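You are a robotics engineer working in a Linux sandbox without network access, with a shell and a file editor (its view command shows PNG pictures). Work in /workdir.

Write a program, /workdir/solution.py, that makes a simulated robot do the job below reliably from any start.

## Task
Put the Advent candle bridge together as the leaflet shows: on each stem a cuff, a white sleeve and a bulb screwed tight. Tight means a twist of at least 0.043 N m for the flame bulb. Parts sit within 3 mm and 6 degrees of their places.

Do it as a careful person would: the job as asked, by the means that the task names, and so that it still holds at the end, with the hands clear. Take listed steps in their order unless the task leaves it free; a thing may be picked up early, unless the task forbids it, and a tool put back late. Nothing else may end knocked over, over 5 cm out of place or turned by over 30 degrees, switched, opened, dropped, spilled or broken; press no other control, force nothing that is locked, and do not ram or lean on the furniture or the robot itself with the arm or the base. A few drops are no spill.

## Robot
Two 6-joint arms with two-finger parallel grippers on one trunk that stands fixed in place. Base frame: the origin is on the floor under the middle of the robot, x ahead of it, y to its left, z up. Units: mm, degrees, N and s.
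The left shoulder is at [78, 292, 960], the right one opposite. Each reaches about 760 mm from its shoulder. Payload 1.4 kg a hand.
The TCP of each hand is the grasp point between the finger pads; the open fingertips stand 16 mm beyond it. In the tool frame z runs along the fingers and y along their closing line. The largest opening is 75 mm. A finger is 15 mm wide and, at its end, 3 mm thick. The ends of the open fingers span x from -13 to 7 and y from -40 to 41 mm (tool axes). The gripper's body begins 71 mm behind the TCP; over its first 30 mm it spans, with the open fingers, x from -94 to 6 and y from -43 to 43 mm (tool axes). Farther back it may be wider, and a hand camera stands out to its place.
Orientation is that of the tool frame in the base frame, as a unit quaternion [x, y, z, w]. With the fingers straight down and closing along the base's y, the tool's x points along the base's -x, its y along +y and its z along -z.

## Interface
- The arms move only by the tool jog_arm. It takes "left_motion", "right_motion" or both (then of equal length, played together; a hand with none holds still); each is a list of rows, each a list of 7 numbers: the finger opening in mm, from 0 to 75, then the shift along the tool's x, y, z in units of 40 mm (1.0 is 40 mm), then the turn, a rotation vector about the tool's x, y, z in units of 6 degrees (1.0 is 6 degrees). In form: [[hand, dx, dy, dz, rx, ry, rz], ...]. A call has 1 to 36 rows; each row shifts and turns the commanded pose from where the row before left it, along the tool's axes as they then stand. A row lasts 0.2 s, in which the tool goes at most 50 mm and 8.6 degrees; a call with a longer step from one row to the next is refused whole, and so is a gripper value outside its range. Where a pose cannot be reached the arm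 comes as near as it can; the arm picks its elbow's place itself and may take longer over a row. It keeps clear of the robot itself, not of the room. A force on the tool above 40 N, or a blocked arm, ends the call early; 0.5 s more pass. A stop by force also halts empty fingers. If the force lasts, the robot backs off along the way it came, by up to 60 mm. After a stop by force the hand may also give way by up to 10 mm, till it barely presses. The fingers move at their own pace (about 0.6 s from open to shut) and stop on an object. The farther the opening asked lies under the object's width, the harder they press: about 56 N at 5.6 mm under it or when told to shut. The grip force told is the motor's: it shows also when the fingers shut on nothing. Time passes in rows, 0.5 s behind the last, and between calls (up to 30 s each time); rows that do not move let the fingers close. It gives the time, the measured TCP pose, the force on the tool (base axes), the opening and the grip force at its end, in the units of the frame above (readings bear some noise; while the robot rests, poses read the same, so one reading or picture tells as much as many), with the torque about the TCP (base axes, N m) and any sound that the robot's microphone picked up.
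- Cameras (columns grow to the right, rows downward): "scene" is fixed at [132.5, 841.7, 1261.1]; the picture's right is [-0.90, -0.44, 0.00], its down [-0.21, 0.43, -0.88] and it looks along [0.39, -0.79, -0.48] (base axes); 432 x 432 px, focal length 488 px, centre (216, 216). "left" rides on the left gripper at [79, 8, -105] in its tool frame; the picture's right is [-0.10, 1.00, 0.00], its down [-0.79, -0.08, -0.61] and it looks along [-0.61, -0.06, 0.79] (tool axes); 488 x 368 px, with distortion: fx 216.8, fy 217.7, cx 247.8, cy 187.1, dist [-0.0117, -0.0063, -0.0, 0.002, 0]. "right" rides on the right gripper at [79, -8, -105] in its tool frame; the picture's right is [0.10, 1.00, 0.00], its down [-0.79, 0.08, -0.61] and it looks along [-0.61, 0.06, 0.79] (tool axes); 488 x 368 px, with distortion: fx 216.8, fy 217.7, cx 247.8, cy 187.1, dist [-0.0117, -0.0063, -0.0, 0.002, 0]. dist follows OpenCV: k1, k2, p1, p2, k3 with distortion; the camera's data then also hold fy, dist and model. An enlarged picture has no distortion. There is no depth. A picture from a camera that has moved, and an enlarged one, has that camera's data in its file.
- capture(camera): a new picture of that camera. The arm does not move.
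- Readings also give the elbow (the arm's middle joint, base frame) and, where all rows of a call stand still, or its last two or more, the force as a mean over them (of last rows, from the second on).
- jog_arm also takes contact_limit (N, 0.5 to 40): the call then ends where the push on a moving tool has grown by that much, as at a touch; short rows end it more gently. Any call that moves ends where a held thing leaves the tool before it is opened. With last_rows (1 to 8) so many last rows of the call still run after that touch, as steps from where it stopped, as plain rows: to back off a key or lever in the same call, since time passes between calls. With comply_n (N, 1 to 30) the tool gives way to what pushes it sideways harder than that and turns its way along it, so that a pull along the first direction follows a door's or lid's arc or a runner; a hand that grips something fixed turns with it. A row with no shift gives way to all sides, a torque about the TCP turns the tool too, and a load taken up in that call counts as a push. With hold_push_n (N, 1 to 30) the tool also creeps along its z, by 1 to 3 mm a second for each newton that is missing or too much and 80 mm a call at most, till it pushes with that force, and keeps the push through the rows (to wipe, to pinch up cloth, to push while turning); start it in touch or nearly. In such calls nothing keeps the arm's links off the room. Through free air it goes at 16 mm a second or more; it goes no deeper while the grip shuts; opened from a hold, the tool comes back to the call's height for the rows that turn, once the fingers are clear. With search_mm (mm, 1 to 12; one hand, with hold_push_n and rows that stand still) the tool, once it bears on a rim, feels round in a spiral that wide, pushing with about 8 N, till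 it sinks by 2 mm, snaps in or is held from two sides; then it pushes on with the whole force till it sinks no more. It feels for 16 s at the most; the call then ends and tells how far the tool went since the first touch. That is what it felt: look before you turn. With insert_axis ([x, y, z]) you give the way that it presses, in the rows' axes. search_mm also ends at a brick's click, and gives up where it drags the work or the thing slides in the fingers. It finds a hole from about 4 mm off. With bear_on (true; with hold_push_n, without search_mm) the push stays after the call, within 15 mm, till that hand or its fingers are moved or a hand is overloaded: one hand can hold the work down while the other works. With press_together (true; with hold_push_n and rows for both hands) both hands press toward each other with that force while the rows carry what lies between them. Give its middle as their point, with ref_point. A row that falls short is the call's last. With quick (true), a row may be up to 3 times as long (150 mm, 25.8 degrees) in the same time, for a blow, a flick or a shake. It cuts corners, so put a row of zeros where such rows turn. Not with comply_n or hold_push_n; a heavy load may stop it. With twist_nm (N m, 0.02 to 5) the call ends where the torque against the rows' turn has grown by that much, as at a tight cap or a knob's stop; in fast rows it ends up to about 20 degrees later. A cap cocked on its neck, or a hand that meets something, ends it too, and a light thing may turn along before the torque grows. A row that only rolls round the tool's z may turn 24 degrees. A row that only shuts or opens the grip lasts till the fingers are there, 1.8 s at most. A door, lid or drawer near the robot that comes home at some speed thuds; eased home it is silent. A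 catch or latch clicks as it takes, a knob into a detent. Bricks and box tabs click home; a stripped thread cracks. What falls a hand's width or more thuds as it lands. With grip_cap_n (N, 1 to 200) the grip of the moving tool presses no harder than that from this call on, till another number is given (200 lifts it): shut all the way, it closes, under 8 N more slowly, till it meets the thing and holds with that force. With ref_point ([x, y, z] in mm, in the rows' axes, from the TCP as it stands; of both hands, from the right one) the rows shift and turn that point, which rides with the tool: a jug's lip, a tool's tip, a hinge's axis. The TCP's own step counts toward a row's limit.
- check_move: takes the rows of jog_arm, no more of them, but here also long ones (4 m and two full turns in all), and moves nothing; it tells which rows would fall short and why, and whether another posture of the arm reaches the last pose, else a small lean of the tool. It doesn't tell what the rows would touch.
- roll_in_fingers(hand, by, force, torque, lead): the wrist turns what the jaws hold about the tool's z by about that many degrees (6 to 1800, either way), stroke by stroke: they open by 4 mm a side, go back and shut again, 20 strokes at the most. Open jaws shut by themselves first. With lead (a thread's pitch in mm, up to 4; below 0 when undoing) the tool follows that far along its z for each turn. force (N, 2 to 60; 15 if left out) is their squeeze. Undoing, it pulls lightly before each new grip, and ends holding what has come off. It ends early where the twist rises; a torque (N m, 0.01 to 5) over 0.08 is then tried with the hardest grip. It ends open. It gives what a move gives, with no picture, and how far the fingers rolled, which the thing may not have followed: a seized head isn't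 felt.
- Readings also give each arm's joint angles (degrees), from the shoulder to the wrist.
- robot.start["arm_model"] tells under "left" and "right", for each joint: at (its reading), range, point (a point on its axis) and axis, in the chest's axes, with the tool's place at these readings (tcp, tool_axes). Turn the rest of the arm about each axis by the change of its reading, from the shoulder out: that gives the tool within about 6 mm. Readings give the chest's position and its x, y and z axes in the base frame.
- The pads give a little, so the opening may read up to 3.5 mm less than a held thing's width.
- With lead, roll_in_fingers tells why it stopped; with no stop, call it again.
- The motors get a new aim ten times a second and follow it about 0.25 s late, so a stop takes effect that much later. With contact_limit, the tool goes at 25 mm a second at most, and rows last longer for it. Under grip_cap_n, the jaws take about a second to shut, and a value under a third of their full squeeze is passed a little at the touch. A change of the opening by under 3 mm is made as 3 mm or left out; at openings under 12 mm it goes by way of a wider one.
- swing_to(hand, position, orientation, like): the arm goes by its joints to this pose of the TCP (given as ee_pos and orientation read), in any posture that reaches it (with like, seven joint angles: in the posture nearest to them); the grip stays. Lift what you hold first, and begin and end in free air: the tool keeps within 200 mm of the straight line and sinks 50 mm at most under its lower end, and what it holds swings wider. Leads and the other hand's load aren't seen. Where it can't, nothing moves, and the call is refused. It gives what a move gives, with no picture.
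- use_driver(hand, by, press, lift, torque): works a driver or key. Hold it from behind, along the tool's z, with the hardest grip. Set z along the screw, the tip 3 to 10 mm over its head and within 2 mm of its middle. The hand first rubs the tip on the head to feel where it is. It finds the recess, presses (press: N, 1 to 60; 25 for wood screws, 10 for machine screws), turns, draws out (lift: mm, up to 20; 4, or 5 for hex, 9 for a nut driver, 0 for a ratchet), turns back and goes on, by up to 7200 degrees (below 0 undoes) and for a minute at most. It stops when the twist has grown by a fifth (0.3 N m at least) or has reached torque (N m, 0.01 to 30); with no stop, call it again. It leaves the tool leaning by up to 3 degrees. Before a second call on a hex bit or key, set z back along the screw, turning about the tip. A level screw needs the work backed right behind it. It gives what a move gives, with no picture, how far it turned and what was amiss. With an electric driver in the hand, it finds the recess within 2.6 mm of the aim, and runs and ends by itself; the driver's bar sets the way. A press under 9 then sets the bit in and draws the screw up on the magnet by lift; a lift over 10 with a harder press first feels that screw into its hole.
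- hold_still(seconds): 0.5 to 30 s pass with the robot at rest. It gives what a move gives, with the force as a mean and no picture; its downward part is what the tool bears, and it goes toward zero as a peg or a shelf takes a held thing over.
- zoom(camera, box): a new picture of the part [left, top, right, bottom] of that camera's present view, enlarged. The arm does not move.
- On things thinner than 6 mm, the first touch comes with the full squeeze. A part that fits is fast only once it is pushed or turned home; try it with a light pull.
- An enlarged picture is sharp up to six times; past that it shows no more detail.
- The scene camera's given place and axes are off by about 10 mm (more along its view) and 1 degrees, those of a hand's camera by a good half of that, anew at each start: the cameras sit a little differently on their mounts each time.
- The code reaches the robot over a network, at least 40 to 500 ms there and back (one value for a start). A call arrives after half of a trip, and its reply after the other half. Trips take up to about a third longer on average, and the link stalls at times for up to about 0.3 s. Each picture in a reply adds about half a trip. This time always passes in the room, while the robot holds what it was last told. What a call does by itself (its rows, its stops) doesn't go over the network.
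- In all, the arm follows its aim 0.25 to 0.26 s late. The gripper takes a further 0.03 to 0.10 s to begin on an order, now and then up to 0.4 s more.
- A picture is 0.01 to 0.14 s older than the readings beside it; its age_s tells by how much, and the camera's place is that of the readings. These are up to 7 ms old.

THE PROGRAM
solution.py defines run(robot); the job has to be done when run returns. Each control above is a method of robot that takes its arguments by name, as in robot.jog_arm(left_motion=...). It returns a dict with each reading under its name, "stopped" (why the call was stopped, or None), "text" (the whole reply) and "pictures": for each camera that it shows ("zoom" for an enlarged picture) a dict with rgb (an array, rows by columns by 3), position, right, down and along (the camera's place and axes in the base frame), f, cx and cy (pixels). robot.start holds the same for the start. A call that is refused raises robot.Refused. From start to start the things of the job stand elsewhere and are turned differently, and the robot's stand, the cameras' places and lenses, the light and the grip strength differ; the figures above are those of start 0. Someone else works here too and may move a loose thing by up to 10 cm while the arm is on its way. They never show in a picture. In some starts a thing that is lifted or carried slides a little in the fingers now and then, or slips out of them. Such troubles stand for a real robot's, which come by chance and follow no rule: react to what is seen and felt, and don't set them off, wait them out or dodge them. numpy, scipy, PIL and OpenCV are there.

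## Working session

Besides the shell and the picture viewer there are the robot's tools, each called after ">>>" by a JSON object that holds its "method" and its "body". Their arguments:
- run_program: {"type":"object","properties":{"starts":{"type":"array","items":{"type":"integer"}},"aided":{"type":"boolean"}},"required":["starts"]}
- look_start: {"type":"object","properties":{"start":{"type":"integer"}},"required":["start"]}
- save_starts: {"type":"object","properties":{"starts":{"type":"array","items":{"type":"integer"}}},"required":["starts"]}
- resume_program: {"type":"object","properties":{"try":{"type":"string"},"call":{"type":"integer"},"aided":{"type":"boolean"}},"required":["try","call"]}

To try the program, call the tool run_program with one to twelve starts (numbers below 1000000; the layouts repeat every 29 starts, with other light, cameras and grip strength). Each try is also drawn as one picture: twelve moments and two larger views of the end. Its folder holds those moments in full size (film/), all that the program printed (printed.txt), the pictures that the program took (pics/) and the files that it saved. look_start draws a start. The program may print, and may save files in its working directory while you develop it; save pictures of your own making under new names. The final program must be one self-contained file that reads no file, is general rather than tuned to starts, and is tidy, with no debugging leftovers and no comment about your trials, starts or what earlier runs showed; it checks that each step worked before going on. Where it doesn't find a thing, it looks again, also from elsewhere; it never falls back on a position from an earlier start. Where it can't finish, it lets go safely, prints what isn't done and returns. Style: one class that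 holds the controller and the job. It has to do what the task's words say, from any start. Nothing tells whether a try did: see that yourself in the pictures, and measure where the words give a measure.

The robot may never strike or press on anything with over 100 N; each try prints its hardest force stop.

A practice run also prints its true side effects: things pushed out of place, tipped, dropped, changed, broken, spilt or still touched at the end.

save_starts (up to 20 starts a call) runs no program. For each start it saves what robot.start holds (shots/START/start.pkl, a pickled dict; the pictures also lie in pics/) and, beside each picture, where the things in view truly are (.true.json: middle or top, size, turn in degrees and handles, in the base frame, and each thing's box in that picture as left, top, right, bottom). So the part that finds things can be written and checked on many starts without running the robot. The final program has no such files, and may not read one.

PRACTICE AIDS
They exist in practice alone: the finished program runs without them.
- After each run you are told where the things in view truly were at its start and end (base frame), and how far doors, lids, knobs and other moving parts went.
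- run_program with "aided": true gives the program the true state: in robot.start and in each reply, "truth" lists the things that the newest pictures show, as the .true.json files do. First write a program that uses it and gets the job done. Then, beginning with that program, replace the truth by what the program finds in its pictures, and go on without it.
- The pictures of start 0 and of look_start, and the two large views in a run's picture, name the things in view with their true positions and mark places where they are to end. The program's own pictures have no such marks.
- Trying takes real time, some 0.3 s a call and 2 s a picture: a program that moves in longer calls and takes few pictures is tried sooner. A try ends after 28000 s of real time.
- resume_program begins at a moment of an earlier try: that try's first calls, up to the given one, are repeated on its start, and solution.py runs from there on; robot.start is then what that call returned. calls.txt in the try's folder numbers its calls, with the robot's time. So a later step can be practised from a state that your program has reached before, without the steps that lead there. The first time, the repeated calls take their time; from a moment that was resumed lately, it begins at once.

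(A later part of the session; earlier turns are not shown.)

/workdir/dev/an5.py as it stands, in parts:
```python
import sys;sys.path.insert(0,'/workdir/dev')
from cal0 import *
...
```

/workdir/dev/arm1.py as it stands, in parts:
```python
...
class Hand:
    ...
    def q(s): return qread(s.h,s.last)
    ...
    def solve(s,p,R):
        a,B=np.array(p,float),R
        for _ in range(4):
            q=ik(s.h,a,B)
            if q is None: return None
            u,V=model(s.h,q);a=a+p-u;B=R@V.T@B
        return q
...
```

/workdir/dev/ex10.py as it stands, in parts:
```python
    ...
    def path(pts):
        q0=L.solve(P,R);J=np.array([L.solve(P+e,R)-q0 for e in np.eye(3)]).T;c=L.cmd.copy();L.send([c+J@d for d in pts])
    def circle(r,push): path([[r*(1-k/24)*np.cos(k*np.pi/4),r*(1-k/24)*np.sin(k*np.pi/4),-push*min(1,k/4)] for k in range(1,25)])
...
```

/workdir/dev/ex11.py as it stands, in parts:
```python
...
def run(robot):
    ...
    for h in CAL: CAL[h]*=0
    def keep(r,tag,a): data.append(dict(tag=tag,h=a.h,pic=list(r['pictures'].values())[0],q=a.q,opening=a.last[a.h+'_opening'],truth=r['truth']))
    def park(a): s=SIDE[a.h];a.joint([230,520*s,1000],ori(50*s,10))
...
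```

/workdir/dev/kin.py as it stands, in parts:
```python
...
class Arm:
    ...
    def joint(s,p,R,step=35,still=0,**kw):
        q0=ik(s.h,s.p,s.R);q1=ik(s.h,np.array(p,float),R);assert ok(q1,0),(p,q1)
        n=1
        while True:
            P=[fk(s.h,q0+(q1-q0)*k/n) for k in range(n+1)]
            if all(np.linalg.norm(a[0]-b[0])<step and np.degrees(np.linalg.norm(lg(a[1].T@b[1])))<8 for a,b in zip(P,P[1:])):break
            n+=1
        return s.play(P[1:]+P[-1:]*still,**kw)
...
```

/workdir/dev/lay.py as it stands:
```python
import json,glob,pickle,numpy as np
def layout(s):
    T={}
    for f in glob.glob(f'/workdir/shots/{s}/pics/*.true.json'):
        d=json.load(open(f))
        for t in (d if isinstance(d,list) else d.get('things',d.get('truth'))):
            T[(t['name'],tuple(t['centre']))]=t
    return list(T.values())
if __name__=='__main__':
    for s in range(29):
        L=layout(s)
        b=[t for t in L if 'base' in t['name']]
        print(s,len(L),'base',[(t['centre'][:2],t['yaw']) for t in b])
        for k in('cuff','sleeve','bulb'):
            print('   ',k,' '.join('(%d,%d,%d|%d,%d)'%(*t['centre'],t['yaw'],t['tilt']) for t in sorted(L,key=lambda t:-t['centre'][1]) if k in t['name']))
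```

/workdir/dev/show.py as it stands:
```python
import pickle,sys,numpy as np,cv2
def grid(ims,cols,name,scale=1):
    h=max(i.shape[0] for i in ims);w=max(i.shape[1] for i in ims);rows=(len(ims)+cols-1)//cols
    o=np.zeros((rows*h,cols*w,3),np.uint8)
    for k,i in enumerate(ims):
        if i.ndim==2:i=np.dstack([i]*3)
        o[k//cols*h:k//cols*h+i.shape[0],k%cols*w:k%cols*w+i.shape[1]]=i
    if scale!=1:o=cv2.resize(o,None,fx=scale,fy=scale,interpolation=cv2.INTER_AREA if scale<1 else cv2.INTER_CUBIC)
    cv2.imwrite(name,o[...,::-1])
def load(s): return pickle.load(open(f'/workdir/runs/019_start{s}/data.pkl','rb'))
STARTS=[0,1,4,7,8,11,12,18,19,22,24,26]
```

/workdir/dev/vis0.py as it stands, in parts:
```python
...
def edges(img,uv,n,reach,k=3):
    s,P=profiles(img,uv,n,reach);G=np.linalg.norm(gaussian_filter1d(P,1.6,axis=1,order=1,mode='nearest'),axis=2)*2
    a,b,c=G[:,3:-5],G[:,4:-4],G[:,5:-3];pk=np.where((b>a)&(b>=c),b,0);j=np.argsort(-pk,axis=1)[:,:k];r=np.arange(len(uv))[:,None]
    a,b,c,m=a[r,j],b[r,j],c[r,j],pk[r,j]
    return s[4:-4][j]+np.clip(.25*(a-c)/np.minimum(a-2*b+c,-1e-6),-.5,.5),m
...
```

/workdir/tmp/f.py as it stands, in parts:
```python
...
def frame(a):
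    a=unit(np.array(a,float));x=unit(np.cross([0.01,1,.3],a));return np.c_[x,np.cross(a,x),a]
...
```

View /workdir/tmp/a.png

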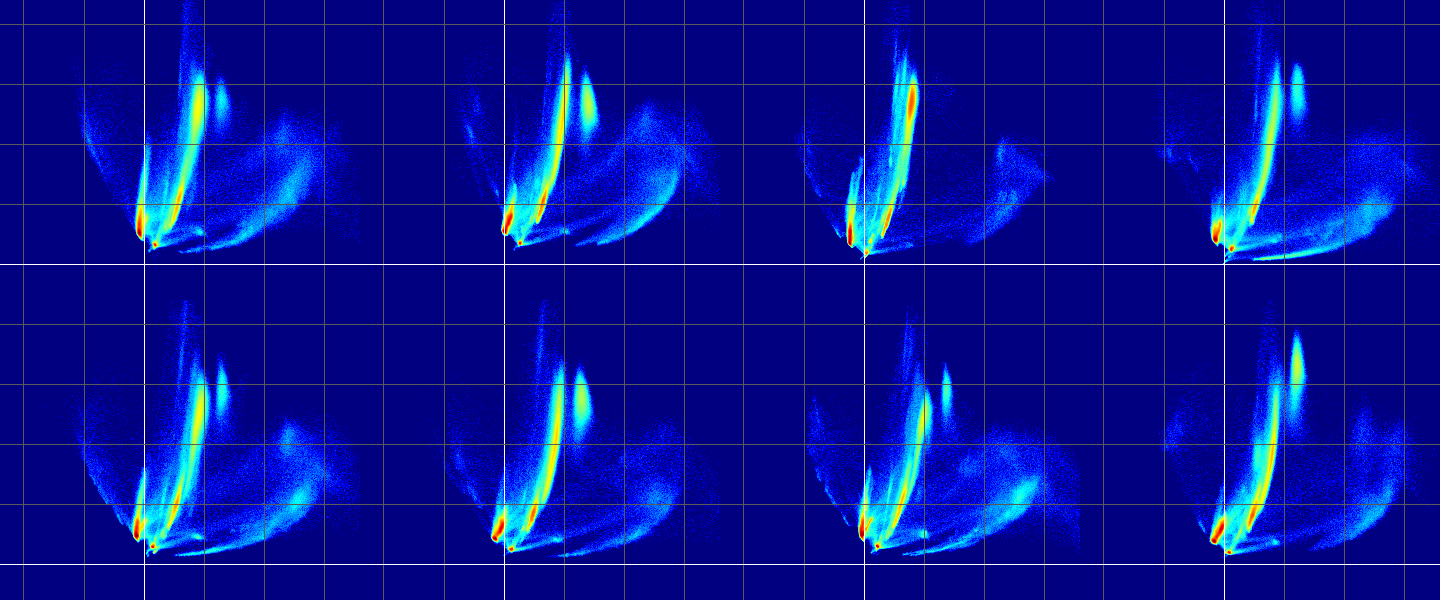

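View /workdir/tmp/b.png

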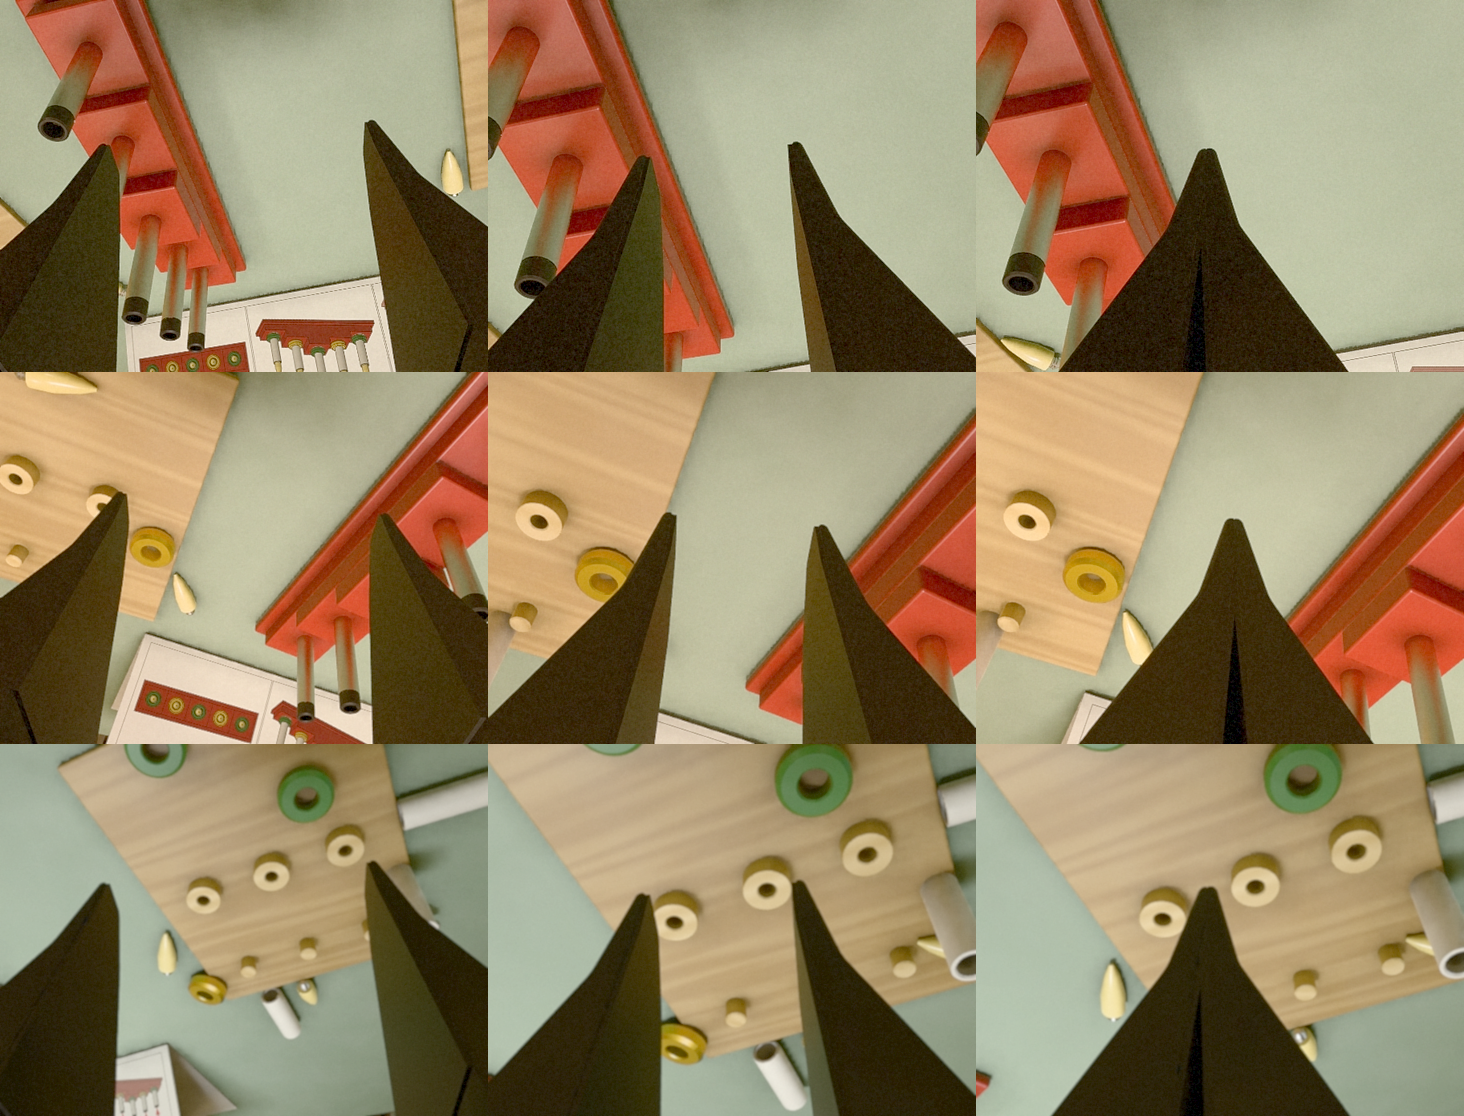

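```bash
cd /workdir; mkdir -p src; cat > src/a_head.py <<'E'
"""Puts the Advent candle bridge together: a cuff, a sleeve and a tight bulb on each of its stems.

Units are mm, degrees, N and s. Poses are 4 x 4 matrices, and most helpers also take stacks of
them. The hand cameras find everything by fitting known shapes to the edges in their pictures;
the base and the boards double as targets from which the errors of the arms are learnt.
"""
from itertools import product
from types import SimpleNamespace as Record

import cv2
import numpy as np
from scipy.ndimage import gaussian_filter1d
from scipy.spatial import ConvexHull
from scipy.spatial.transform import Rotation

X, Y, Z = np.eye(3)
TABLE = 740.0


# ------------------------------------------------------------------ poses

def norm(v):
    return np.linalg.norm(v, axis=-1)


def unit(v):
    return v / (norm(v)[..., None] + 1e-12)


def shift(v):
    v = np.asarray(v, float)
    pose = np.tile(np.eye(4), v.shape[:-1] + (1, 1))
    pose[..., :3, 3] = v
    return pose


def turn(axis, angle=1.0):
    """The rotation by the vector axis * angle."""
    v = np.radians(np.asarray(angle, float)[..., None] * axis)
    pose = shift(0 * v)
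    pose[..., :3, :3] = Rotation.from_rotvec(v.reshape(-1, 3)).as_matrix().reshape(v.shape + (3,))
    return pose


def nudge(v):
    """The pose given by a shift and a rotation vector."""
    return shift(v[..., :3]) @ turn(v[..., 3:])


def twist(pose):
    """The shift and the rotation vector of a pose."""
    v = Rotation.from_matrix(pose[..., :3, :3].reshape(-1, 3, 3)).as_rotvec()
    return np.concatenate([place(pose), np.degrees(v).reshape(place(pose).shape)], -1)


def inverse(pose):
    return np.linalg.inv(pose)


def place(pose):
    return pose[..., :3, 3]


def axis_of(pose):
    return pose[..., :3, 2]


def carry(pose, points):
    return points @ np.swapaxes(pose[..., :3, :3], -1, -2) + place(pose)[..., None, :]


def heading(v):
    return np.degrees(np.arctan2(v[..., 1], v[..., 0]))


def slope(v):
    """The angle of a direction from straight up."""
    return np.degrees(np.arctan2(norm(v[..., :2]), v[..., 2]))


def wrap(angle, period=360):
    return (angle + period / 2) % period - period / 2


def along(point, direction):
    """A pose at the point with its z in that direction and its y level."""
    return shift(point) @ turn(Z, heading(direction)) @ turn(Y, slope(direction))


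def on_table(spot):
    """The pose of a thing that stands on the table at (x, y, turn)."""
    spot = np.asarray(spot, float)
    return shift(spot * [1, 1, 0] + TABLE * Z) @ turn(Z, spot[..., 2])


def tool_at(point, azimuth, lean):
    """A tool that points down and leans towards the azimuth, its camera on the underside."""
    return shift(point) @ turn(Z, azimuth) @ turn(Y, 180 - np.asarray(lean))


def grid(*ranges):
    return [a.ravel().astype(float) for a in np.meshgrid(*ranges, indexing='ij')]


# ------------------------------------------------------------------ arms

LOW = np.array([-148, -88, 24, -88, -88, -118.0])
HIGH = np.array([148, 118, 175, 88, 88, 118.0])
JOINT_AXES = (Z, Y, Y, Y, X, Z)
JOINT_ZEROS = (0, 0, -90, -90, 0, 0)
LINKS = shift([(0, 0, 0), (20, 0, 0), (0, 0, 264), (245, 0, 60), (0, 0, -74), (0, 0, 0)])
FLANGE = turn(Y, 180) @ shift([44, 0, 166.3])
MASSES = ((1, 1.47, (0, 0, 132)), (2, 1.0, (122, 0, 30)), (3, 0.47, (0, 0, -74)),
          (4, 0.4, (0, 0, -31)), (5, 0.6, (-9, 0, -81)))
# What may be wrong with an arm: joint offsets, sag per N m, play, its mount, the camera's mount.
ARM_DOUBT = np.array([1.5, 1.5, 1.5, 3, 3, 3, 0.01, 0.1, 0.15, 0.5, 1, 1] + [0.15] * 6
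                     + [10, 10, 10, 0.5, 0.5, 0.1] + [4, 4, 4, 0.6, 0.6, 0.6])
POSE_DOUBT = np.array([1, 1, 1, 0.15, 0.15, 0.15])


def links(q):
    """The poses of the six links and of the tool, from the arm's mount."""
    poses = [np.eye(4)]
    for j in range(6):
        poses.append(poses[-1] @ LINKS[j] @ turn(JOINT_AXES[j], q[..., j] + JOINT_ZEROS[j]))
    return poses[1:] + [poses[-1] @ FLANGE]


def joints_for(pose):
    """The joint angles for a tool pose from the arm's mount; nan where it is out of reach."""
    wrist = pose @ inverse(FLANGE)
    centre = place(wrist)
    yaw = heading(centre)
    m = turn(Z, -yaw) @ wrist
    pitch = np.arctan2(m[..., 0, 2], m[..., 2, 2])
    r, z = norm(centre[..., :2]) + 74 * np.sin(pitch) - 20, centre[..., 2] + 74 * np.cos(pitch)
    upper, fore = 264, np.hypot(245, 60)
    cosine = (r * r + z * z - upper ** 2 - fore ** 2) / (2 * upper * fore)
    bend = np.arccos(np.where(abs(cosine) <= 1, cosine, np.nan))
    shoulder = np.arctan2(r, z) - np.arctan2(fore * np.sin(bend), upper + fore * np.cos(bend))
    elbow = bend + np.arctan2(60, 245)
    return wrap(np.degrees(np.stack([
        np.radians(yaw), shoulder, elbow, pitch - shoulder - elbow + np.pi,
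        -np.arcsin(np.clip(m[..., 1, 2], -1, 1)), np.arctan2(m[..., 1, 0], m[..., 1, 1])], -1)))


def leeway(q):
    """How far the joints are from their nearest limit."""
    return np.nan_to_num(np.minimum(q - LOW, HIGH - q).min(-1), nan=-99)


def torques(q, masses=MASSES):
    """The torque that the weight of the masses (link, kg, centre) puts on each joint."""
    poses = links(q)
    torque = np.zeros(q.shape)
    for link, mass, centre in masses:
        point = place(poses[link] @ shift(centre))
        for j in range(min(link, 5) + 1):
            lever = np.cross(poses[j][..., :3, :3] @ JOINT_AXES[j], point - place(poses[j]))
            torque[..., j] -= mass * 9.81e-3 * lever[..., 2]
    return torque


def joint_errors(torque, errors):
    return errors[..., :6] + errors[..., 6:12] * torque + errors[..., 12:18] * np.tanh(torque / 0.05)


def jacobian(q):
    """The tool's shift and turn per degree of each joint."""
    poses = links(q)
    axes = np.array([pose[:3, :3] @ axis for pose, axis in zip(poses, JOINT_AXES)])
    levers = place(poses[6]) - place(np.array(poses[:6]))
    return np.hstack([np.radians(np.cross(axes, levers)), axes]).T


E
cat > src/b_shapes.py <<'E'
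# ------------------------------------------------------------------ shapes

def box(length, width, bottom, top, x=0.0, y=0.0):
    return np.array(list(product((x - length / 2, x + length / 2),
                                 (y - width / 2, y + width / 2), (bottom, top))))


def lathe(profile, x=0.0, y=0.0):
    angles = np.arange(28) * np.pi / 14
    return np.array([(x + 1.004 * r * np.cos(a), y + 1.004 * r * np.sin(a), z)
                     for r, z in profile for a in angles])


def post(radius, bottom, top, x=0.0, y=0.0):
    return lathe([(radius, bottom), (radius, top)], x, y)


def mouth(radius, z, x=0.0, y=0.0):
    """The rim of a hole, as a very flat disc."""
    return 'hole', post(radius, z - 0.03, z + 0.03, x, y)


def shape(pieces, spacing):
    """A body of convex pieces (colour, corners), with samples along all their edges."""
    solids, rows = [], []
    for index, (colour, corners) in enumerate(pieces):
        hull = ConvexHull(corners)
        centre = (corners.min(0) + corners.max(0)) / 2
        solids.append(Record(colour=colour, corners=corners[hull.vertices], centre=centre,
                             radius=norm(corners - centre).max(),
                             planes=np.unique(hull.equations.round(5), axis=0)))
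        for face, corner in product(range(len(hull.simplices)), range(3)):
            other = hull.neighbors[face, corner]
            one, two = hull.equations[[face, other]]
            if other > face and one[:3] @ two[:3] < 0.99999:
                a, b = corners[np.delete(hull.simplices[face], corner)]
                count = max(1, round(norm(b - a) / spacing))
                rows += [np.r_[a + (b - a) * (k + 0.5) / count, unit(b - a), one, two, index,
                               min(spacing, norm(b - a))] for k in range(count)]
    rows = np.array(rows)
    colours = np.array([solid.colour for solid in solids])[rows[:, 14].astype(int)]
    keep = np.ones(len(rows), bool)
    for index, solid in enumerate(solids):
        inside = (rows[:, :3] @ solid.planes[:, :3].T + solid.planes[:, 3]).max(1) < 0.05
        keep &= ~(inside & (rows[:, 14] != index) & (colours == solid.colour))
    rows = rows[keep]
    return Record(solids=solids, points=rows[:, :3], tangents=rows[:, 3:6], one=rows[:, 6:10],
                  two=rows[:, 10:14], owner=rows[:, 14], lengths=rows[:, 15], colours=colours[keep])


def board(rows):
    return shape([('wood', box(279.4, 209.4, 0, 8))] + [piece for y in rows for piece in (
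        ('peg', post(14, 8, 22, -5, y)), mouth(5.7, 22, -5, y), ('peg', post(7.5, 8, 24, 90, y)))], 4)


def cuff(colour):
    return shape([(colour, lathe([(17, -7), (20, -4), (20, 4), (17, 7)])),
                  mouth(9.3, 7), mouth(9.3, -7)], 2)


def finger(side, sections):
    """The corners of a finger between sections (z, back, front, thickness), from its pad."""
    return np.array([(x, side * y, z) for z, back, front, thick in sections
                     for x in (back, front) for y in (0, thick)])


STEM_TOPS = np.array([(62.0 * k, 0, 155.0 - 20 * abs(k)) for k in range(-2, 3)])
STEM_LENGTH = 85
STEM_CUFFS = ('green', 'gold', 'green', 'gold', 'green')
BASE = shape([('red', box(323, 79, 0, 12.3))]
             + [('red', box(309.3 - 124 * k, 59.2, (12.3, 30, 50)[k], 30 + 20 * k)) for k in range(3)]
             + [piece for x, _, z in STEM_TOPS for piece in (
                 ('steel', post(7.8, z - STEM_LENGTH, z - 11.4, x)),
                 ('black', post(7.75, z - 11.4, z, x)), mouth(5.3, z, x))], 4)
BOARDS = (board((-62, 0, 62)), board((-37, 37)))
FINGER = ((13.5, 6.5, -4, 3), (-12, 7, -28, 8), (-30, 7, -47, 15), (-58, 7, -94, 29))
FINGERS = [shape([('finger', finger(side, FINGER[k:k + 2])) for k in range(3)], 2) for side in (-1, 1)]
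GRIPPER = shape([('gripper', box(104, 96, -101, -66, -43))], 50)
# Each kind of part about its middle, z along its axis; a bulb's z points to its tip.
KINDS = {
    'green': Record(shape=cuff('green'), half=7, radius=20, count=3),
    'gold': Record(shape=cuff('gold'), half=7, radius=20, count=2),
    'white': Record(shape=shape([('white', post(11, -35, 35)), mouth(8.9, 35), mouth(8.9, -35)], 2),
                    half=35, radius=11, count=5),
    'bulb': Record(shape=shape([
        ('bulb', lathe([(8.22, -16.5), (8.5, -1.3), (4.95, 16.8), (1.14, 26.5)])),
        ('steel', lathe([(2.5, -25.3), (4.6, -23.2), (4.6, -16.5)]))], 2),
        half=26.5, radius=8.5, count=5),
}


E
cat > src/c_vision.py <<'E'
# ------------------------------------------------------------------ pictures

def project(view, points):
    """The pixels of points that are given in the camera's frame."""
    return view.f * points[..., :2] / np.maximum(points[..., 2:], 1) + view.centre


def sample(image, pixels, border=cv2.BORDER_REPLICATE):
    pixels = np.clip(pixels, -999, 9999).astype(np.float32)
    return cv2.remap(image, pixels[..., 0], pixels[..., 1], cv2.INTER_LINEAR, borderMode=border)


def ramp(value, zero, one):
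    return np.clip((value - zero) / (one - zero), 0, 1)


def cover(view, bodies, grow=0):
    """The mask of the pixels that the bodies (shape, pose in the camera's frame) take up."""
    mask = np.zeros(view.rgb.shape[:2], np.uint8)
    for body, pose in bodies:
        for solid in body.solids:
            corners = carry(pose, solid.corners)
            if corners[:, 2].max() > 10:
                pixels = np.clip(project(view, corners), -4000, 4000).round().astype(np.int32)
                cv2.fillConvexPoly(mask, cv2.convexHull(pixels), 1)
    return cv2.dilate(mask, np.ones((2 * grow + 1,) * 2, np.uint8)) > 0


def crosses(solid, eye, points, beyond=1.0):
    """Which of the sight lines from the eye to the points pass through the solid."""
    rays = points - eye
    hit = norm(np.cross(unit(rays), solid.centre - eye)) < solid.radius
    height = solid.planes[:, :3] @ eye + solid.planes[:, 3] + 0.05
    rate = rays[hit] @ solid.planes[:, :3].T
    reached = -height / np.where(rate == 0, 1e-12, rate)
    hit[hit] = np.where(rate < 0, reached, 0).max(1) < np.where(rate < 0, beyond, reached).min(1)
    return hit


def visible_edges(view, bodies, index, outer=False):
    """The edge samples of one of the bodies that show in the view; outer: of its outline only."""
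    body, pose = bodies[index]
    eye = inverse(pose)[:, 3]
    one, two = body.one @ eye > 0, body.two @ eye > 0
    crease = one & two & ((body.one * body.two)[:, :3].sum(1) < 0.8)
    seen = np.flatnonzero((one != two) | (crease & (not outer)))
    pixels = project(view, carry(pose, body.points[seen]))
    seen = seen[((pixels > 3) & (pixels < np.array(view.rgb.shape[1::-1]) - 4)).all(1)]
    outward = unit((body.one + body.two)[seen, :3])
    clear = np.ones(len(seen), bool)
    for k, (other, other_pose) in enumerate(bodies):
        into = inverse(other_pose)
        points = carry(into @ pose, body.points[seen] + 0.15 * outward)
        for n, solid in enumerate(other.solids):
            if solid.colour != 'hole':
                hit = crosses(solid, place(into), points, 9.0 if outer and k == index else 1.0)
                clear &= ~hit | ((k == index) & (body.owner[seen] == n))
    seen, outward = seen[clear], outward[clear]
    points = body.points[seen]
    pixels = project(view, carry(pose, points))
    tangent = project(view, carry(pose, points + 0.1 * body.tangents[seen])) - pixels
    normals = unit(tangent) @ [[0, 1], [-1, 0]]
    normals *= np.sign(((project(view, carry(pose, points + 0.1 * outward)) - pixels) * normals).sum(1))[:, None]
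    weights = np.minimum(norm(tangent) * 10 * body.lengths[seen] / 4, 1) * np.where(crease[seen], 0.4, 1)
    return Record(points=points, pixels=pixels, normals=normals, weights=weights,
                  colours=body.colours[seen], rim=~crease[seen])


def find_edges(image, pixels, normals, reach):
    """Offsets and strengths of the three clearest edges along each normal.

    In a colour picture any edge counts, in a map of one colour only that colour's end."""
    steps = np.arange(-reach - 2, reach + 2.01, 0.5)
    line = pixels[:, None] + steps[:, None] * normals[:, None]
    aside = (normals @ [[0, 1], [-1, 0]])[:, None]
    profile = sum(sample(image, line + k * aside) for k in (-1, 0, 1)) / 3
    blur = 1.6 if image.ndim == 3 else 2 + reach / 5
    change = gaussian_filter1d(profile, blur, axis=1, order=1, mode='nearest') * blur
    change = norm(change) if image.ndim == 3 else -100 * change
    before, at, after = change[:, 3:-5], change[:, 4:-4], change[:, 5:-3]
    peaks = np.where((at > before) & (at >= after), np.maximum(at, 0), 0)
    best = np.arange(len(pixels))[:, None], np.argsort(-peaks, axis=1)[:, :3]
    bend = np.minimum(before[best] - 2 * at[best] + after[best], -1e-6)
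    offsets = steps[4:-4][best[1]] + np.clip((before[best] - after[best]) / bend / 4, -0.5, 0.5)
    return offsets, peaks[best] / (peaks[best] + 10)


def fit(scenes, x, mean, information, stages):
    """Adjusts the numbers x, within their prior, till the bodies match their pictures.

    scenes(stack of x) lists (view, [(shape, stack of poses in the camera's frame)], wanted),
    where wanted tells which bodies to match; the others only hide things. A stage is (reach
    in pixels, by colour). Gives x, its information and how well each wanted body matches."""
    gained, matches = 0 * information, []
    for reach, by_colour in stages:
        rows, matches = [], []
        for view, stacks, wanted in scenes(x + 0.01 * np.eye(len(x) + 1, len(x), -1)):
            bodies = [(body, np.reshape(stack, (-1, 4, 4))[0]) for body, stack in stacks]
            for index in wanted:
                edge = visible_edges(view, bodies, index, by_colour)
                body, stack = stacks[index]
                if by_colour:
                    edge.weights *= edge.colours == body.solids[0].colour
                matches.append(edge)
                edge.found = np.zeros(len(edge.points), bool)
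                if len(edge.points):
                    image = view.colours[body.solids[0].colour] if by_colour else view.rgb
                    edge.offsets, edge.strengths = find_edges(image, edge.pixels, edge.normals, reach)
                    moved = project(view, carry(stack[1:], edge.points)) - edge.pixels
                    edge.slopes = (moved * edge.normals).sum(2).T / 0.01
                    edge.swell = 0.0
                    rows.append(edge)
        step = 0 * x
        for spread in np.array([0.6, 0.45, 0.3, 0.25]) * reach:
            gained, pull = 0 * information, information @ (mean - x)
            for edge in rows:
                miss = edge.offsets - (edge.slopes @ step + edge.swell * edge.rim)[:, None]
                votes = edge.strengths * np.exp(-0.5 * (miss / spread) ** 2)
                votes *= (edge.weights * 0.3 / spread ** 2 / (votes.sum(1) + 0.15))[:, None]
                slopes = np.column_stack([edge.slopes, edge.rim])
                square, push = slopes.T * votes.sum(1) @ slopes, slopes.T @ (votes * edge.offsets).sum(1)
                give = square[-1, :-1] / (square[-1, -1] + 1 / 0.4 ** 2)  # blur swells or shrinks an outline
                gained = gained + square[:-1, :-1] - np.outer(square[-1, :-1], give)
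                pull = pull + push[:-1] - give * push[-1]
                edge.swell = push[-1] / (square[-1, -1] + 1 / 0.4 ** 2) - give @ step
                edge.found = ((abs(miss) < 0.5 * reach) & (edge.strengths > 0.25)).any(1)
            step = np.linalg.solve(information + gained, pull)
        x = x + step
    return x, gained, [Record(amount=edge.weights @ edge.rim, edge=edge,
                              share=edge.weights @ (edge.rim & edge.found) / (edge.weights @ edge.rim + 1))
                       for edge in matches]


def colour_maps(rgb):
    """How much each pixel looks like each of the materials, from 0 to 1."""
    logs = np.log(cv2.GaussianBlur(rgb, (0, 0), 0.7) + 8)
    u, v, light = logs[..., 0] - logs[..., 1], logs[..., 2] - logs[..., 1], logs[..., 1]
    red = ramp(u + 0.55 * v, 0.15, 0.3) * ramp(logs[..., 0], 3.4, 3.8)
    wood = ramp(u, 0.1, 0.18) * (1 - red) * ramp(light, 4.0, 4.4)
    table = ramp(u + 0.1 * v, 0.03, -0.01) * ramp(u, -0.35, -0.25) * ramp(light, 3.6, 4.0)
    return {'red': red, 'wood': wood, 'table': table}


CELL = 2.0


def ground(area, height):
    """The points of a level grid over the area (x from, x to, y from, y to)."""
    xs, ys = np.meshgrid(np.arange(area[0], area[1], CELL), np.arange(area[2], area[3], CELL), indexing='ij')
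    return np.stack([xs, ys, 0 * xs + height], -1)


def from_above(views, colour, area, height):
    """The evidence (-1 to 1) for a colour at that height, from all views; 0 where none sees."""
    points = ground(area, height)
    total, weight = 0, 0
    for view in views:
        seen = carry(inverse(view.camera), points)
        pixels = project(view, seen)
        trust = sample(view.free, pixels, cv2.BORDER_CONSTANT) * np.minimum(300 / norm(seen), 1.5) ** 3
        total, weight = total + trust * (2 * sample(view.colours[colour], pixels) - 1), weight + trust
    return (total / (weight + 0.02)).astype(np.float32)


def match(views, area, layers, turns, size):
    """Lays a template over the top views: the best score and turn at each point of the area.

    A layer is (colour, height, weight, inside), where inside(x, y) tells the layer's form."""
    maps = [from_above(views, colour, area, height) for colour, height, _, _ in layers]
    offsets = ground((-size, size + 1) * 2, 0)
    scores = []
    for angle in turns:
        x, y, _ = np.moveaxis(carry(turn(Z, -angle), offsets), -1, 0)
        forms = [inside(x, y).astype(np.float32) for *_, inside in layers]
        scores.append(sum(cv2.filter2D(top, -1, layer[2] * form / form.sum(), borderType=cv2.BORDER_CONSTANT)
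                          for top, form, layer in zip(maps, forms, layers)))
    return np.max(scores, 0), np.asarray(turns)[np.argmax(scores, 0)]


def peaks(scores, turns, area, count, apart):
    """The best spots of a match as (score, [x, y, turn]), no two of them close together."""
    points, scores, found = ground(area, 0), scores.copy(), []
    for _ in range(count):
        best = np.unravel_index(scores.argmax(), scores.shape)
        found.append((scores[best], points[best] + turns[best] * Z))
        scores[norm(points - points[best]) < apart] = -9
    return found


def oblong(length, width, x0=0.0):
    return lambda x, y: (abs(x - x0) <= length / 2) & (abs(y) <= width / 2)


def ring(inner, outer):
    return lambda x, y: (np.hypot(x, y) >= inner) & (np.hypot(x, y) <= outer)


def border(length, width, rim):
    return lambda x, y: oblong(length + 2 * rim, width + 2 * rim)(x, y) & ~oblong(length, width)(x, y)


BASE_TEMPLATE = [('red', TABLE + 8, 0.4, oblong(320, 76)), ('red', TABLE + 28, 0.3, oblong(310, 58)),
                 ('red', TABLE + 48, 0.2, oblong(186, 58)), ('red', TABLE + 68, 0.1, oblong(62, 58))]
BOARD_TEMPLATE = [('wood', TABLE + 8, 0.5, border(240, 170, 20)), ('table', TABLE + 4, 0.5, border(280, 210, 16))]


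E
```

```text
(no output)
```

```bash
cd /workdir; python3 - <<'E'
s=open('src/c_vision.py').read()
a=s.index('def fit(');b=s.index('def colour_maps')
new='''def fit(scenes, x, mean, information, use_colour=True):
    """Adjusts the numbers x, within their prior, till the bodies match their pictures.

    scenes(stack of x) lists (view, [(shape, stack of poses in the camera's frame)], wanted),
    where wanted tells which bodies to match; the others only hide things. The search begins
    as wide as the prior asks for, by colour, and narrows to the sharp edges. Gives x, what
    the pictures add to its information, and the edges of each wanted body."""
    reach, doubt = np.inf, np.linalg.inv(information)
    while True:
        by_colour = use_colour and 6 < reach < np.inf
        edges = []
        for view, stacks, wanted in scenes(x + 0.01 * np.eye(len(x) + 1, len(x), -1)):
            bodies = [(body, np.reshape(stack, (-1, 4, 4))[0]) for body, stack in stacks]
            for index in wanted:
                edge = visible_edges(view, bodies, index, by_colour)
                moved = project(view, carry(stacks[index][1][1:], edge.points)) - edge.pixels
                edge.slopes = (moved * edge.normals).sum(2).T / 0.01
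                edge.image = view.colours[edge.colour] if by_colour else view.rgb
                edges.append(edge)
        seen = [edge for edge in edges if len(edge.points)]
        if not seen:
            return x, 0 * information, edges
        if reach == np.inf:
            slopes = np.vstack([edge.slopes for edge in seen])
            reach = np.clip(2.5 * np.sqrt(np.percentile((slopes @ doubt * slopes).sum(1), 80)), 3.5, 36)
            continue
        for edge in seen:
            edge.offsets, edge.strengths = find_edges(edge.image, edge.pixels, edge.normals, round(reach))
        step = 0 * x
        for spread in np.array([0.6, 0.45, 0.3, 0.25]) * reach:
            terms = [weigh(edge, step, spread, reach) for edge in seen]
            gained = sum(square for square, _ in terms)
            step = np.linalg.solve(information + gained, information @ (mean - x) + sum(pull for _, pull in terms))
        x = x + step
        if reach == 2:
            return x, gained, edges
        reach = max(2, 0.65 * reach)


def weigh(edge, step, spread, reach):
    """One body's terms of the normal equations. Edges count the more, the nearer they lie to
    where the step puts them; blur may have swollen or shrunk the whole outline a little."""
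    miss = edge.offsets - (edge.slopes @ step + edge.swell * edge.rim)[:, None]
    votes = edge.strengths * np.exp(-0.5 * (miss / spread) ** 2)
    votes *= (edge.weights * 0.3 / spread ** 2 / (votes.sum(1) + 0.15))[:, None]
    slopes = np.column_stack([edge.slopes, edge.rim])
    square, pull = slopes.T * votes.sum(1) @ slopes, slopes.T @ (votes * edge.offsets).sum(1)
    stiffness = square[-1, -1] + 1 / 0.4 ** 2
    give = square[-1, :-1] / stiffness
    edge.swell = pull[-1] / stiffness - give @ step
    edge.found = edge.weights @ (edge.rim & ((abs(miss) < 0.5 * reach) & (edge.strengths > 0.2)).any(1))
    return square[:-1, :-1] - np.outer(square[-1, :-1], give), pull[:-1] - give * pull[-1]


def share_found(edges):
    """The part of the bodies' outlines that the pictures bear out."""
    return sum(edge.found for edge in edges) / (sum(edge.amount for edge in edges) + 1)


'''
s=s[:a]+new+s[b:]
s=s.replace('''    return Record(points=points, pixels=pixels, normals=normals, weights=weights,
                  colours=body.colours[seen], rim=~crease[seen])''','''    return Record(points=points, pixels=pixels, normals=normals, weights=weights, rim=~crease[seen],
                  amount=weights @ ~crease[seen], found=0.0, swell=0.0, colour=colour)''')
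s=s.replace('''    seen = np.flatnonzero((one != two) | (crease & (not outer)))
''','''    colour = body.solids[0].colour
    seen = np.flatnonzero((one != two) & (body.colours == colour) if outer else (one != two) | crease)
''').replace("outer: of its outline only","outer: its main colour's outline")
open('src/c_vision.py','w').write(s)
E
cat > src/e_class.py <<'E'
# ------------------------------------------------------------------ the job

class CandleBridge:
    """Controls both arms and does the job."""

    def __init__(self, robot):
        self.robot = robot
        self.reply = robot.start
        self.arms = [Record(name=name, side=side, slots=slice(30 * k, 30 * k + 30),
                            mount=shift([60, 300 * side, 960]), held=None, load=0.0,
                            opening=robot.start[name + '_opening'])
                     for k, (name, side) in enumerate((('left', 1), ('right', -1)))]
        self.marks = [Record(shape=None, slots=slice(60 + 3 * k, 63 + 3 * k)) for k in range(3)]
        self.base = self.marks[0]
        self.mean = np.zeros(69)
        self.information = np.diag(np.r_[ARM_DOUBT, ARM_DOUBT, np.ones(9)] ** -2.0)
        self.views = []
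        self.parts = []

E
cat > src/f_model.py <<'E'
    # -------------------------------------------------------------- where things are

    def joints(self, arm):
        """The arm's joint angles, made finer with the reading of the tool's pose."""
        a = self.reply[arm.name + '_joint angles']
        q = np.array([-arm.side * a[0], a[1], a[3], a[4], arm.side * (a[5] - 90), arm.side * a[6]])
        read = shift(self.reply[arm.name + '_ee_pos'])
        read[:3, :3] = Rotation.from_quat(self.reply[arm.name + '_orientation']).as_matrix()
        own = arm.mount @ links(q)[6]
        miss = np.r_[place(read) - place(own), twist(read @ inverse(own))[3:], np.zeros(6)]
        noise = np.repeat([0.05, 0.035, 0.03], [3, 3, 6])
        slopes = np.vstack([jacobian(q), np.eye(6)])
        return q + np.linalg.lstsq(slopes / noise[:, None], miss / noise, rcond=None)[0]

    def arm_poses(self, arm, q, state=None):
        """Where the links and the tool truly are at these joint readings."""
        errors = (self.mean if state is None else state)[..., arm.slots]
        mount = arm.mount @ nudge(errors[..., 18:24])
        return [mount @ pose for pose in links(q + joint_errors(torques(q), errors))]

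    def tool(self, arm):
        return self.arm_poses(arm, self.joints(arm))[6]

    def solve(self, arm, pose):
        """The joint readings at which the tool truly has this pose."""
        errors = self.mean[arm.slots]
        q = joints_for(inverse(arm.mount @ nudge(errors[18:24])) @ pose)
        return q - joint_errors(torques(np.nan_to_num(q)), errors)

    def lens(self, view, state):
        """The camera's true pose on the tool."""
        at = place(view.lens)
        return shift(at) @ nudge(state[..., view.arm.slots][..., 24:]) @ shift(-at) @ view.lens

    def pose_of(self, mark):
        return on_table(self.mean[mark.slots])

    def loosen(self, mark, doubt, spot=None):
        """Admits that the base or a board may have moved that far, or to about that spot."""
        covariance = np.linalg.inv(self.information)
        covariance[mark.slots, mark.slots] += np.diag([doubt, doubt, doubt / 2.5]) ** 2
        self.information = np.linalg.inv(covariance)
        if spot is not None:
            self.mean[mark.slots] = spot

E
cat > src/g_see.py <<'E'
    # -------------------------------------------------------------- seeing

    def view_from(self, arm, picture):
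        """A picture without distortion, with its colours and the pose it was taken from."""
        rgb = picture['rgb'].astype(np.float32)
        centre = np.array([picture['cx'], picture['cy']]) - 0.5
        if 'dist' in picture:
            true, ideal = (np.array([[picture['f'], 0, centre[0]], [0, fy, centre[1]], [0, 0, 1]])
                           for fy in (picture['fy'], picture['f']))
            maps = cv2.initUndistortRectifyMap(true, np.array(picture['dist']), None, ideal,
                                               rgb.shape[1::-1], cv2.CV_32F)
            rgb = cv2.remap(rgb, *maps, cv2.INTER_CUBIC, borderMode=cv2.BORDER_REPLICATE).clip(0, 255)
        q = self.joints(arm)
        read = shift(picture['position'])
        read[:3, :3] = Rotation.from_matrix(np.array([picture[k] for k in ('right', 'down', 'along')]).T).as_matrix()
        view = Record(arm=arm, q=q, rgb=rgb, f=picture['f'], centre=centre, colours=colour_maps(rgb),
                      lens=inverse(arm.mount @ links(q)[6]) @ read, told=(0, 0), located=False,
                      hand=[(body, shift(side * self.reply[arm.name + '_opening'] / 2 * Y))
                            for body, side in zip(FINGERS, (-1, 1))] + [(GRIPPER, np.eye(4))])
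        self.settle_view(view, np.zeros(6))
        return view

    def settle_view(self, view, stray):
        """Notes the poses of the tool and the camera, and which pixels the hand leaves free."""
        lens = self.lens(view, self.mean)
        view.tool = self.arm_poses(view.arm, view.q)[6] @ nudge(stray)
        view.camera = view.tool @ lens
        hand = [(body, inverse(lens) @ pose) for body, pose in view.hand]
        view.free = (~cover(view, hand, round(view.f / (70 if view.located else 25)))).astype(np.float32)

    def locate(self, view, marks=None, fingers=False):
        """Matches the base and the boards in a view, and learns from it if they fit.

        Tells how well each of them fits. What the same view told before is taken back."""
        marks = [mark for mark in self.marks if mark.shape] if marks is None else marks
        wanted = range(len(marks), len(marks) + 2) if fingers else range(len(marks))

        def scenes(x):
            from_tool = inverse(self.lens(view, x))
            from_world = from_tool @ inverse(self.arm_poses(view.arm, view.q, x)[6] @ nudge(x[:, -6:]))
            return [(view, [(mark.shape, from_world @ on_table(x[:, mark.slots])) for mark in marks]
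                     + [(body, from_tool @ pose) for body, pose in view.hand], wanted)]

        rest = self.information - view.told[0]
        mean = np.linalg.solve(rest, self.information @ self.mean - view.told[1])
        prior = np.diag(np.r_[0 * mean, POSE_DOUBT ** -2.0])
        prior[:-6, :-6] = rest
        x, gained, edges = fit(scenes, np.r_[self.mean, np.zeros(6)], np.r_[mean, np.zeros(6)], prior)
        view.edges = edges
        view.located = share_found(edges) > 0.55
        if view.located:
            self.mean, self.information = x[:-6], np.linalg.inv(np.linalg.inv(prior + gained)[:-6, :-6])
            view.told = (self.information - rest, self.information @ self.mean - rest @ mean)
        self.settle_view(view, x[-6:] * view.located)
        return view.located

    def find_base(self, view):
        """Looks for the base in one view, however wrong the camera's pose may still be."""
        area = (200, 700, -560, 560)
        score, spot = peaks(*match([view], area, BASE_TEMPLATE, range(0, 180, 6), 170), area, 1, 0)[0]
        view.score = score
        if score < 0.5:
            return False
        saved = self.mean.copy(), self.information, self.base.shape
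        self.base.shape = BASE
        self.loosen(self.base, 40, spot)
        if not self.locate(view, [self.base]):
            self.mean, self.information, self.base.shape = saved
        return view.located

    def find_boards(self, views):
        """Looks for the boards that are not known yet."""
        area = (200, 800, -760, 760)
        for score, spot in peaks(*match(views, area, BOARD_TEMPLATE, range(-90, 90, 4), 200), area, 2, 220):
            known = [mark for mark in self.marks[1:] if mark.shape]
            if score < 0.4 or len(known) == 2 or any(norm(self.mean[m.slots][:2] - spot[:2]) < 200 for m in known):
                continue
            mark = self.marks[1 + len(known)]
            trials = [(*self.fit_spot(views, body, spot + flip * Z), body) for body, flip in product(BOARDS, (0, 180))]
            share, spot, body = max(trials, key=lambda trial: trial[0])
            print('board',round(score,2),spot,[round(t[0],2) for t in trials])
            if share > 0.5:
                mark.shape = body
                self.loosen(mark, 5, spot)

    def fit_spot(self, views, body, spot):
        """Fits a thing that stands on the table to located views: how well it fits, and where."""
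        def scenes(x):
            return [(view, [(body, inverse(view.camera) @ on_table(x))] + self.in_the_way(view, body), [0])
                    for view in views]

        spot, _, edges = fit(scenes, spot, spot, np.diag([5.0, 5, 2]) ** 2 * 0 + np.diag(np.array([5.0, 5, 2]) ** -2))
        return share_found(edges), spot

    def in_the_way(self, view, but=None):
        """The hand and the base, in the camera's frame."""
        bodies = [(body, view.tool @ pose) for body, pose in view.hand] + [(BASE, self.pose_of(self.base))]
        return [(body, inverse(view.camera) @ pose) for body, pose in bodies if body is not but]

E
cat > dev/off.py <<'E'
import sys,glob,pickle,time,types
sys.path.insert(0,'/workdir/dev')
from show import *
from lay import layout
src=''.join(open(f).read() for f in sorted(glob.glob('/workdir/src/*.py')))
open('/workdir/tmp/built.py','w').write(src);sys.path.insert(0,'/workdir/tmp')
from built import *
np.set_printoptions(precision=2,suppress=True,linewidth=200)
cv2.setNumThreads(1)
def job():
    return CandleBridge(types.SimpleNamespace(start={'left_opening':75,'right_opening':75}))
def mkview(J,d):
    arm=J.arms[d['h']=='right'];J.joints=lambda a:np.degrees(d['q']);J.reply={d['h']+'_opening':d['opening']};v=J.view_from(arm,d['pic']);del J.joints;return v
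def draw(view,edges,scale=1,crop=None):
    a=cv2.resize((255*(view.rgb/255.)**.8).astype(np.uint8),None,fx=scale,fy=scale,interpolation=cv2.INTER_CUBIC)
    for e in edges:
        for u,s in zip(e.pixels,e.rim): cv2.circle(a,tuple(np.round((u+.5)*scale-.5).astype(int).tolist()),0 if scale<3 else 1,(0,255,255) if s else(255,0,255),-1)
    return a
def boot(s,say=False):
    J=job();D=load(s);V=[mkview(J,d) for d in D if d['tag']=='view'];t=time.time()
    order=sorted(V,key=lambda v:-v.colours['red'].sum())
    for v in order:
        if J.find_base(v): break
    print(s,'base',round(v.score,2),round(share_found(v.edges),2),J.mean[60:63],round(time.time()-t,1))
    for v in order:
        if v.colours['red'].sum()>3000: J.locate(v)
    print([round(share_found(v.edges),2) for v in order if hasattr(v,'edges')])
    for v in V:
        if not v.located: J.settle_view(v,np.zeros(6))
    J.find_boards([v for v in V if v.located])
    for k in range(2):
        for v in order: J.locate(v)
        if k==0: J.find_boards([v for v in V if v.located])
    print([round(share_found(v.edges),2) for v in V],round(time.time()-t,1))
    J.views=V;return J,D
if __name__=='__main__':
    for s in map(int,sys.argv[1:]):
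        J,D=boot(s)
        for a in J.arms: print(J.mean[a.slots])
        print(J.mean[60:],[(t['centre'],t['yaw']) for t in layout(s) if 'base' in t['name']])
        pickle.dump((J.mean,J.information,[None if m.shape is None else [BASE,*BOARDS].index(m.shape) if m.shape is BASE else 1+(m.shape is BOARDS[1]) for m in J.marks],[(v.tool,v.camera,v.located) for v in J.views]),open(f'/workdir/tmp/cal{s}.pkl','wb'))
    grid([draw(v,v.edges)[:300] for v in J.views],4,'/workdir/tmp/a.png')
E
sed -i 's/^def grid(\*ranges)/def combos(*ranges)/' src/a_head.py
export OMP_NUM_THREADS=1; time python3 dev/off.py 0
```

```text
0 base 0.92 0.9 [464.3   10.85 172.13] 1.2
[np.float64(0.9), np.float64(0.92), np.float64(0.95), np.float64(0.94), np.float64(0.95), np.float64(0.97), np.float64(0.92), np.float64(0.94), np.float64(0.89), np.float64(0.9)]
board 0.5 [459.92 357.71  -0.1 ] [np.float64(0.63), np.float64(0.58), np.float64(0.61), np.float64(0.61)]
board 0.41 [ 495.73 -271.04   -3.05] [np.float64(0.58), np.float64(0.61), np.float64(0.7), np.float64(0.65)]
[np.float64(0.89), np.float64(0.92), np.float64(0.9), np.float64(0.91), np.float64(0.93), np.float64(0.92), np.float64(0.91), np.float64(0.86), np.float64(0.9), np.float64(0.87), np.float64(0.9), np.float64(0.85), np.float64(0.86), np.float64(0.86), np.float64(0.82), np.float64(0.84)] 9.7
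[-0.58  0.1  -0.18  1.63 -0.2  -1.67  0.    0.03 -0.01  0.22  0.5   0.01  0.    0.   -0.    0.14  0.1   0.   -4.18  0.09 -2.19 -0.1  -0.55 -0.   -4.3   3.81  4.51  0.04  0.35 -0.12]
[ 0.32  0.85  0.04  3.77 -2.78 -3.12  0.    0.01  0.03  0.17  0.17  0.    0.    0.01  0.    0.1   0.05  0.    0.7  -0.61 -0.57  0.02 -0.55  0.   -2.95  0.28 -1.33  0.2   0.05  0.12]
[ 457.27   -0.8   170.11  460.58  356.68   -0.57  496.17 -269.81   -3.03] [([470.0, 3.0, 817.0], 171.0)]
real	0m11.480s
user	0m10.632s
sys	0m0.381s
```

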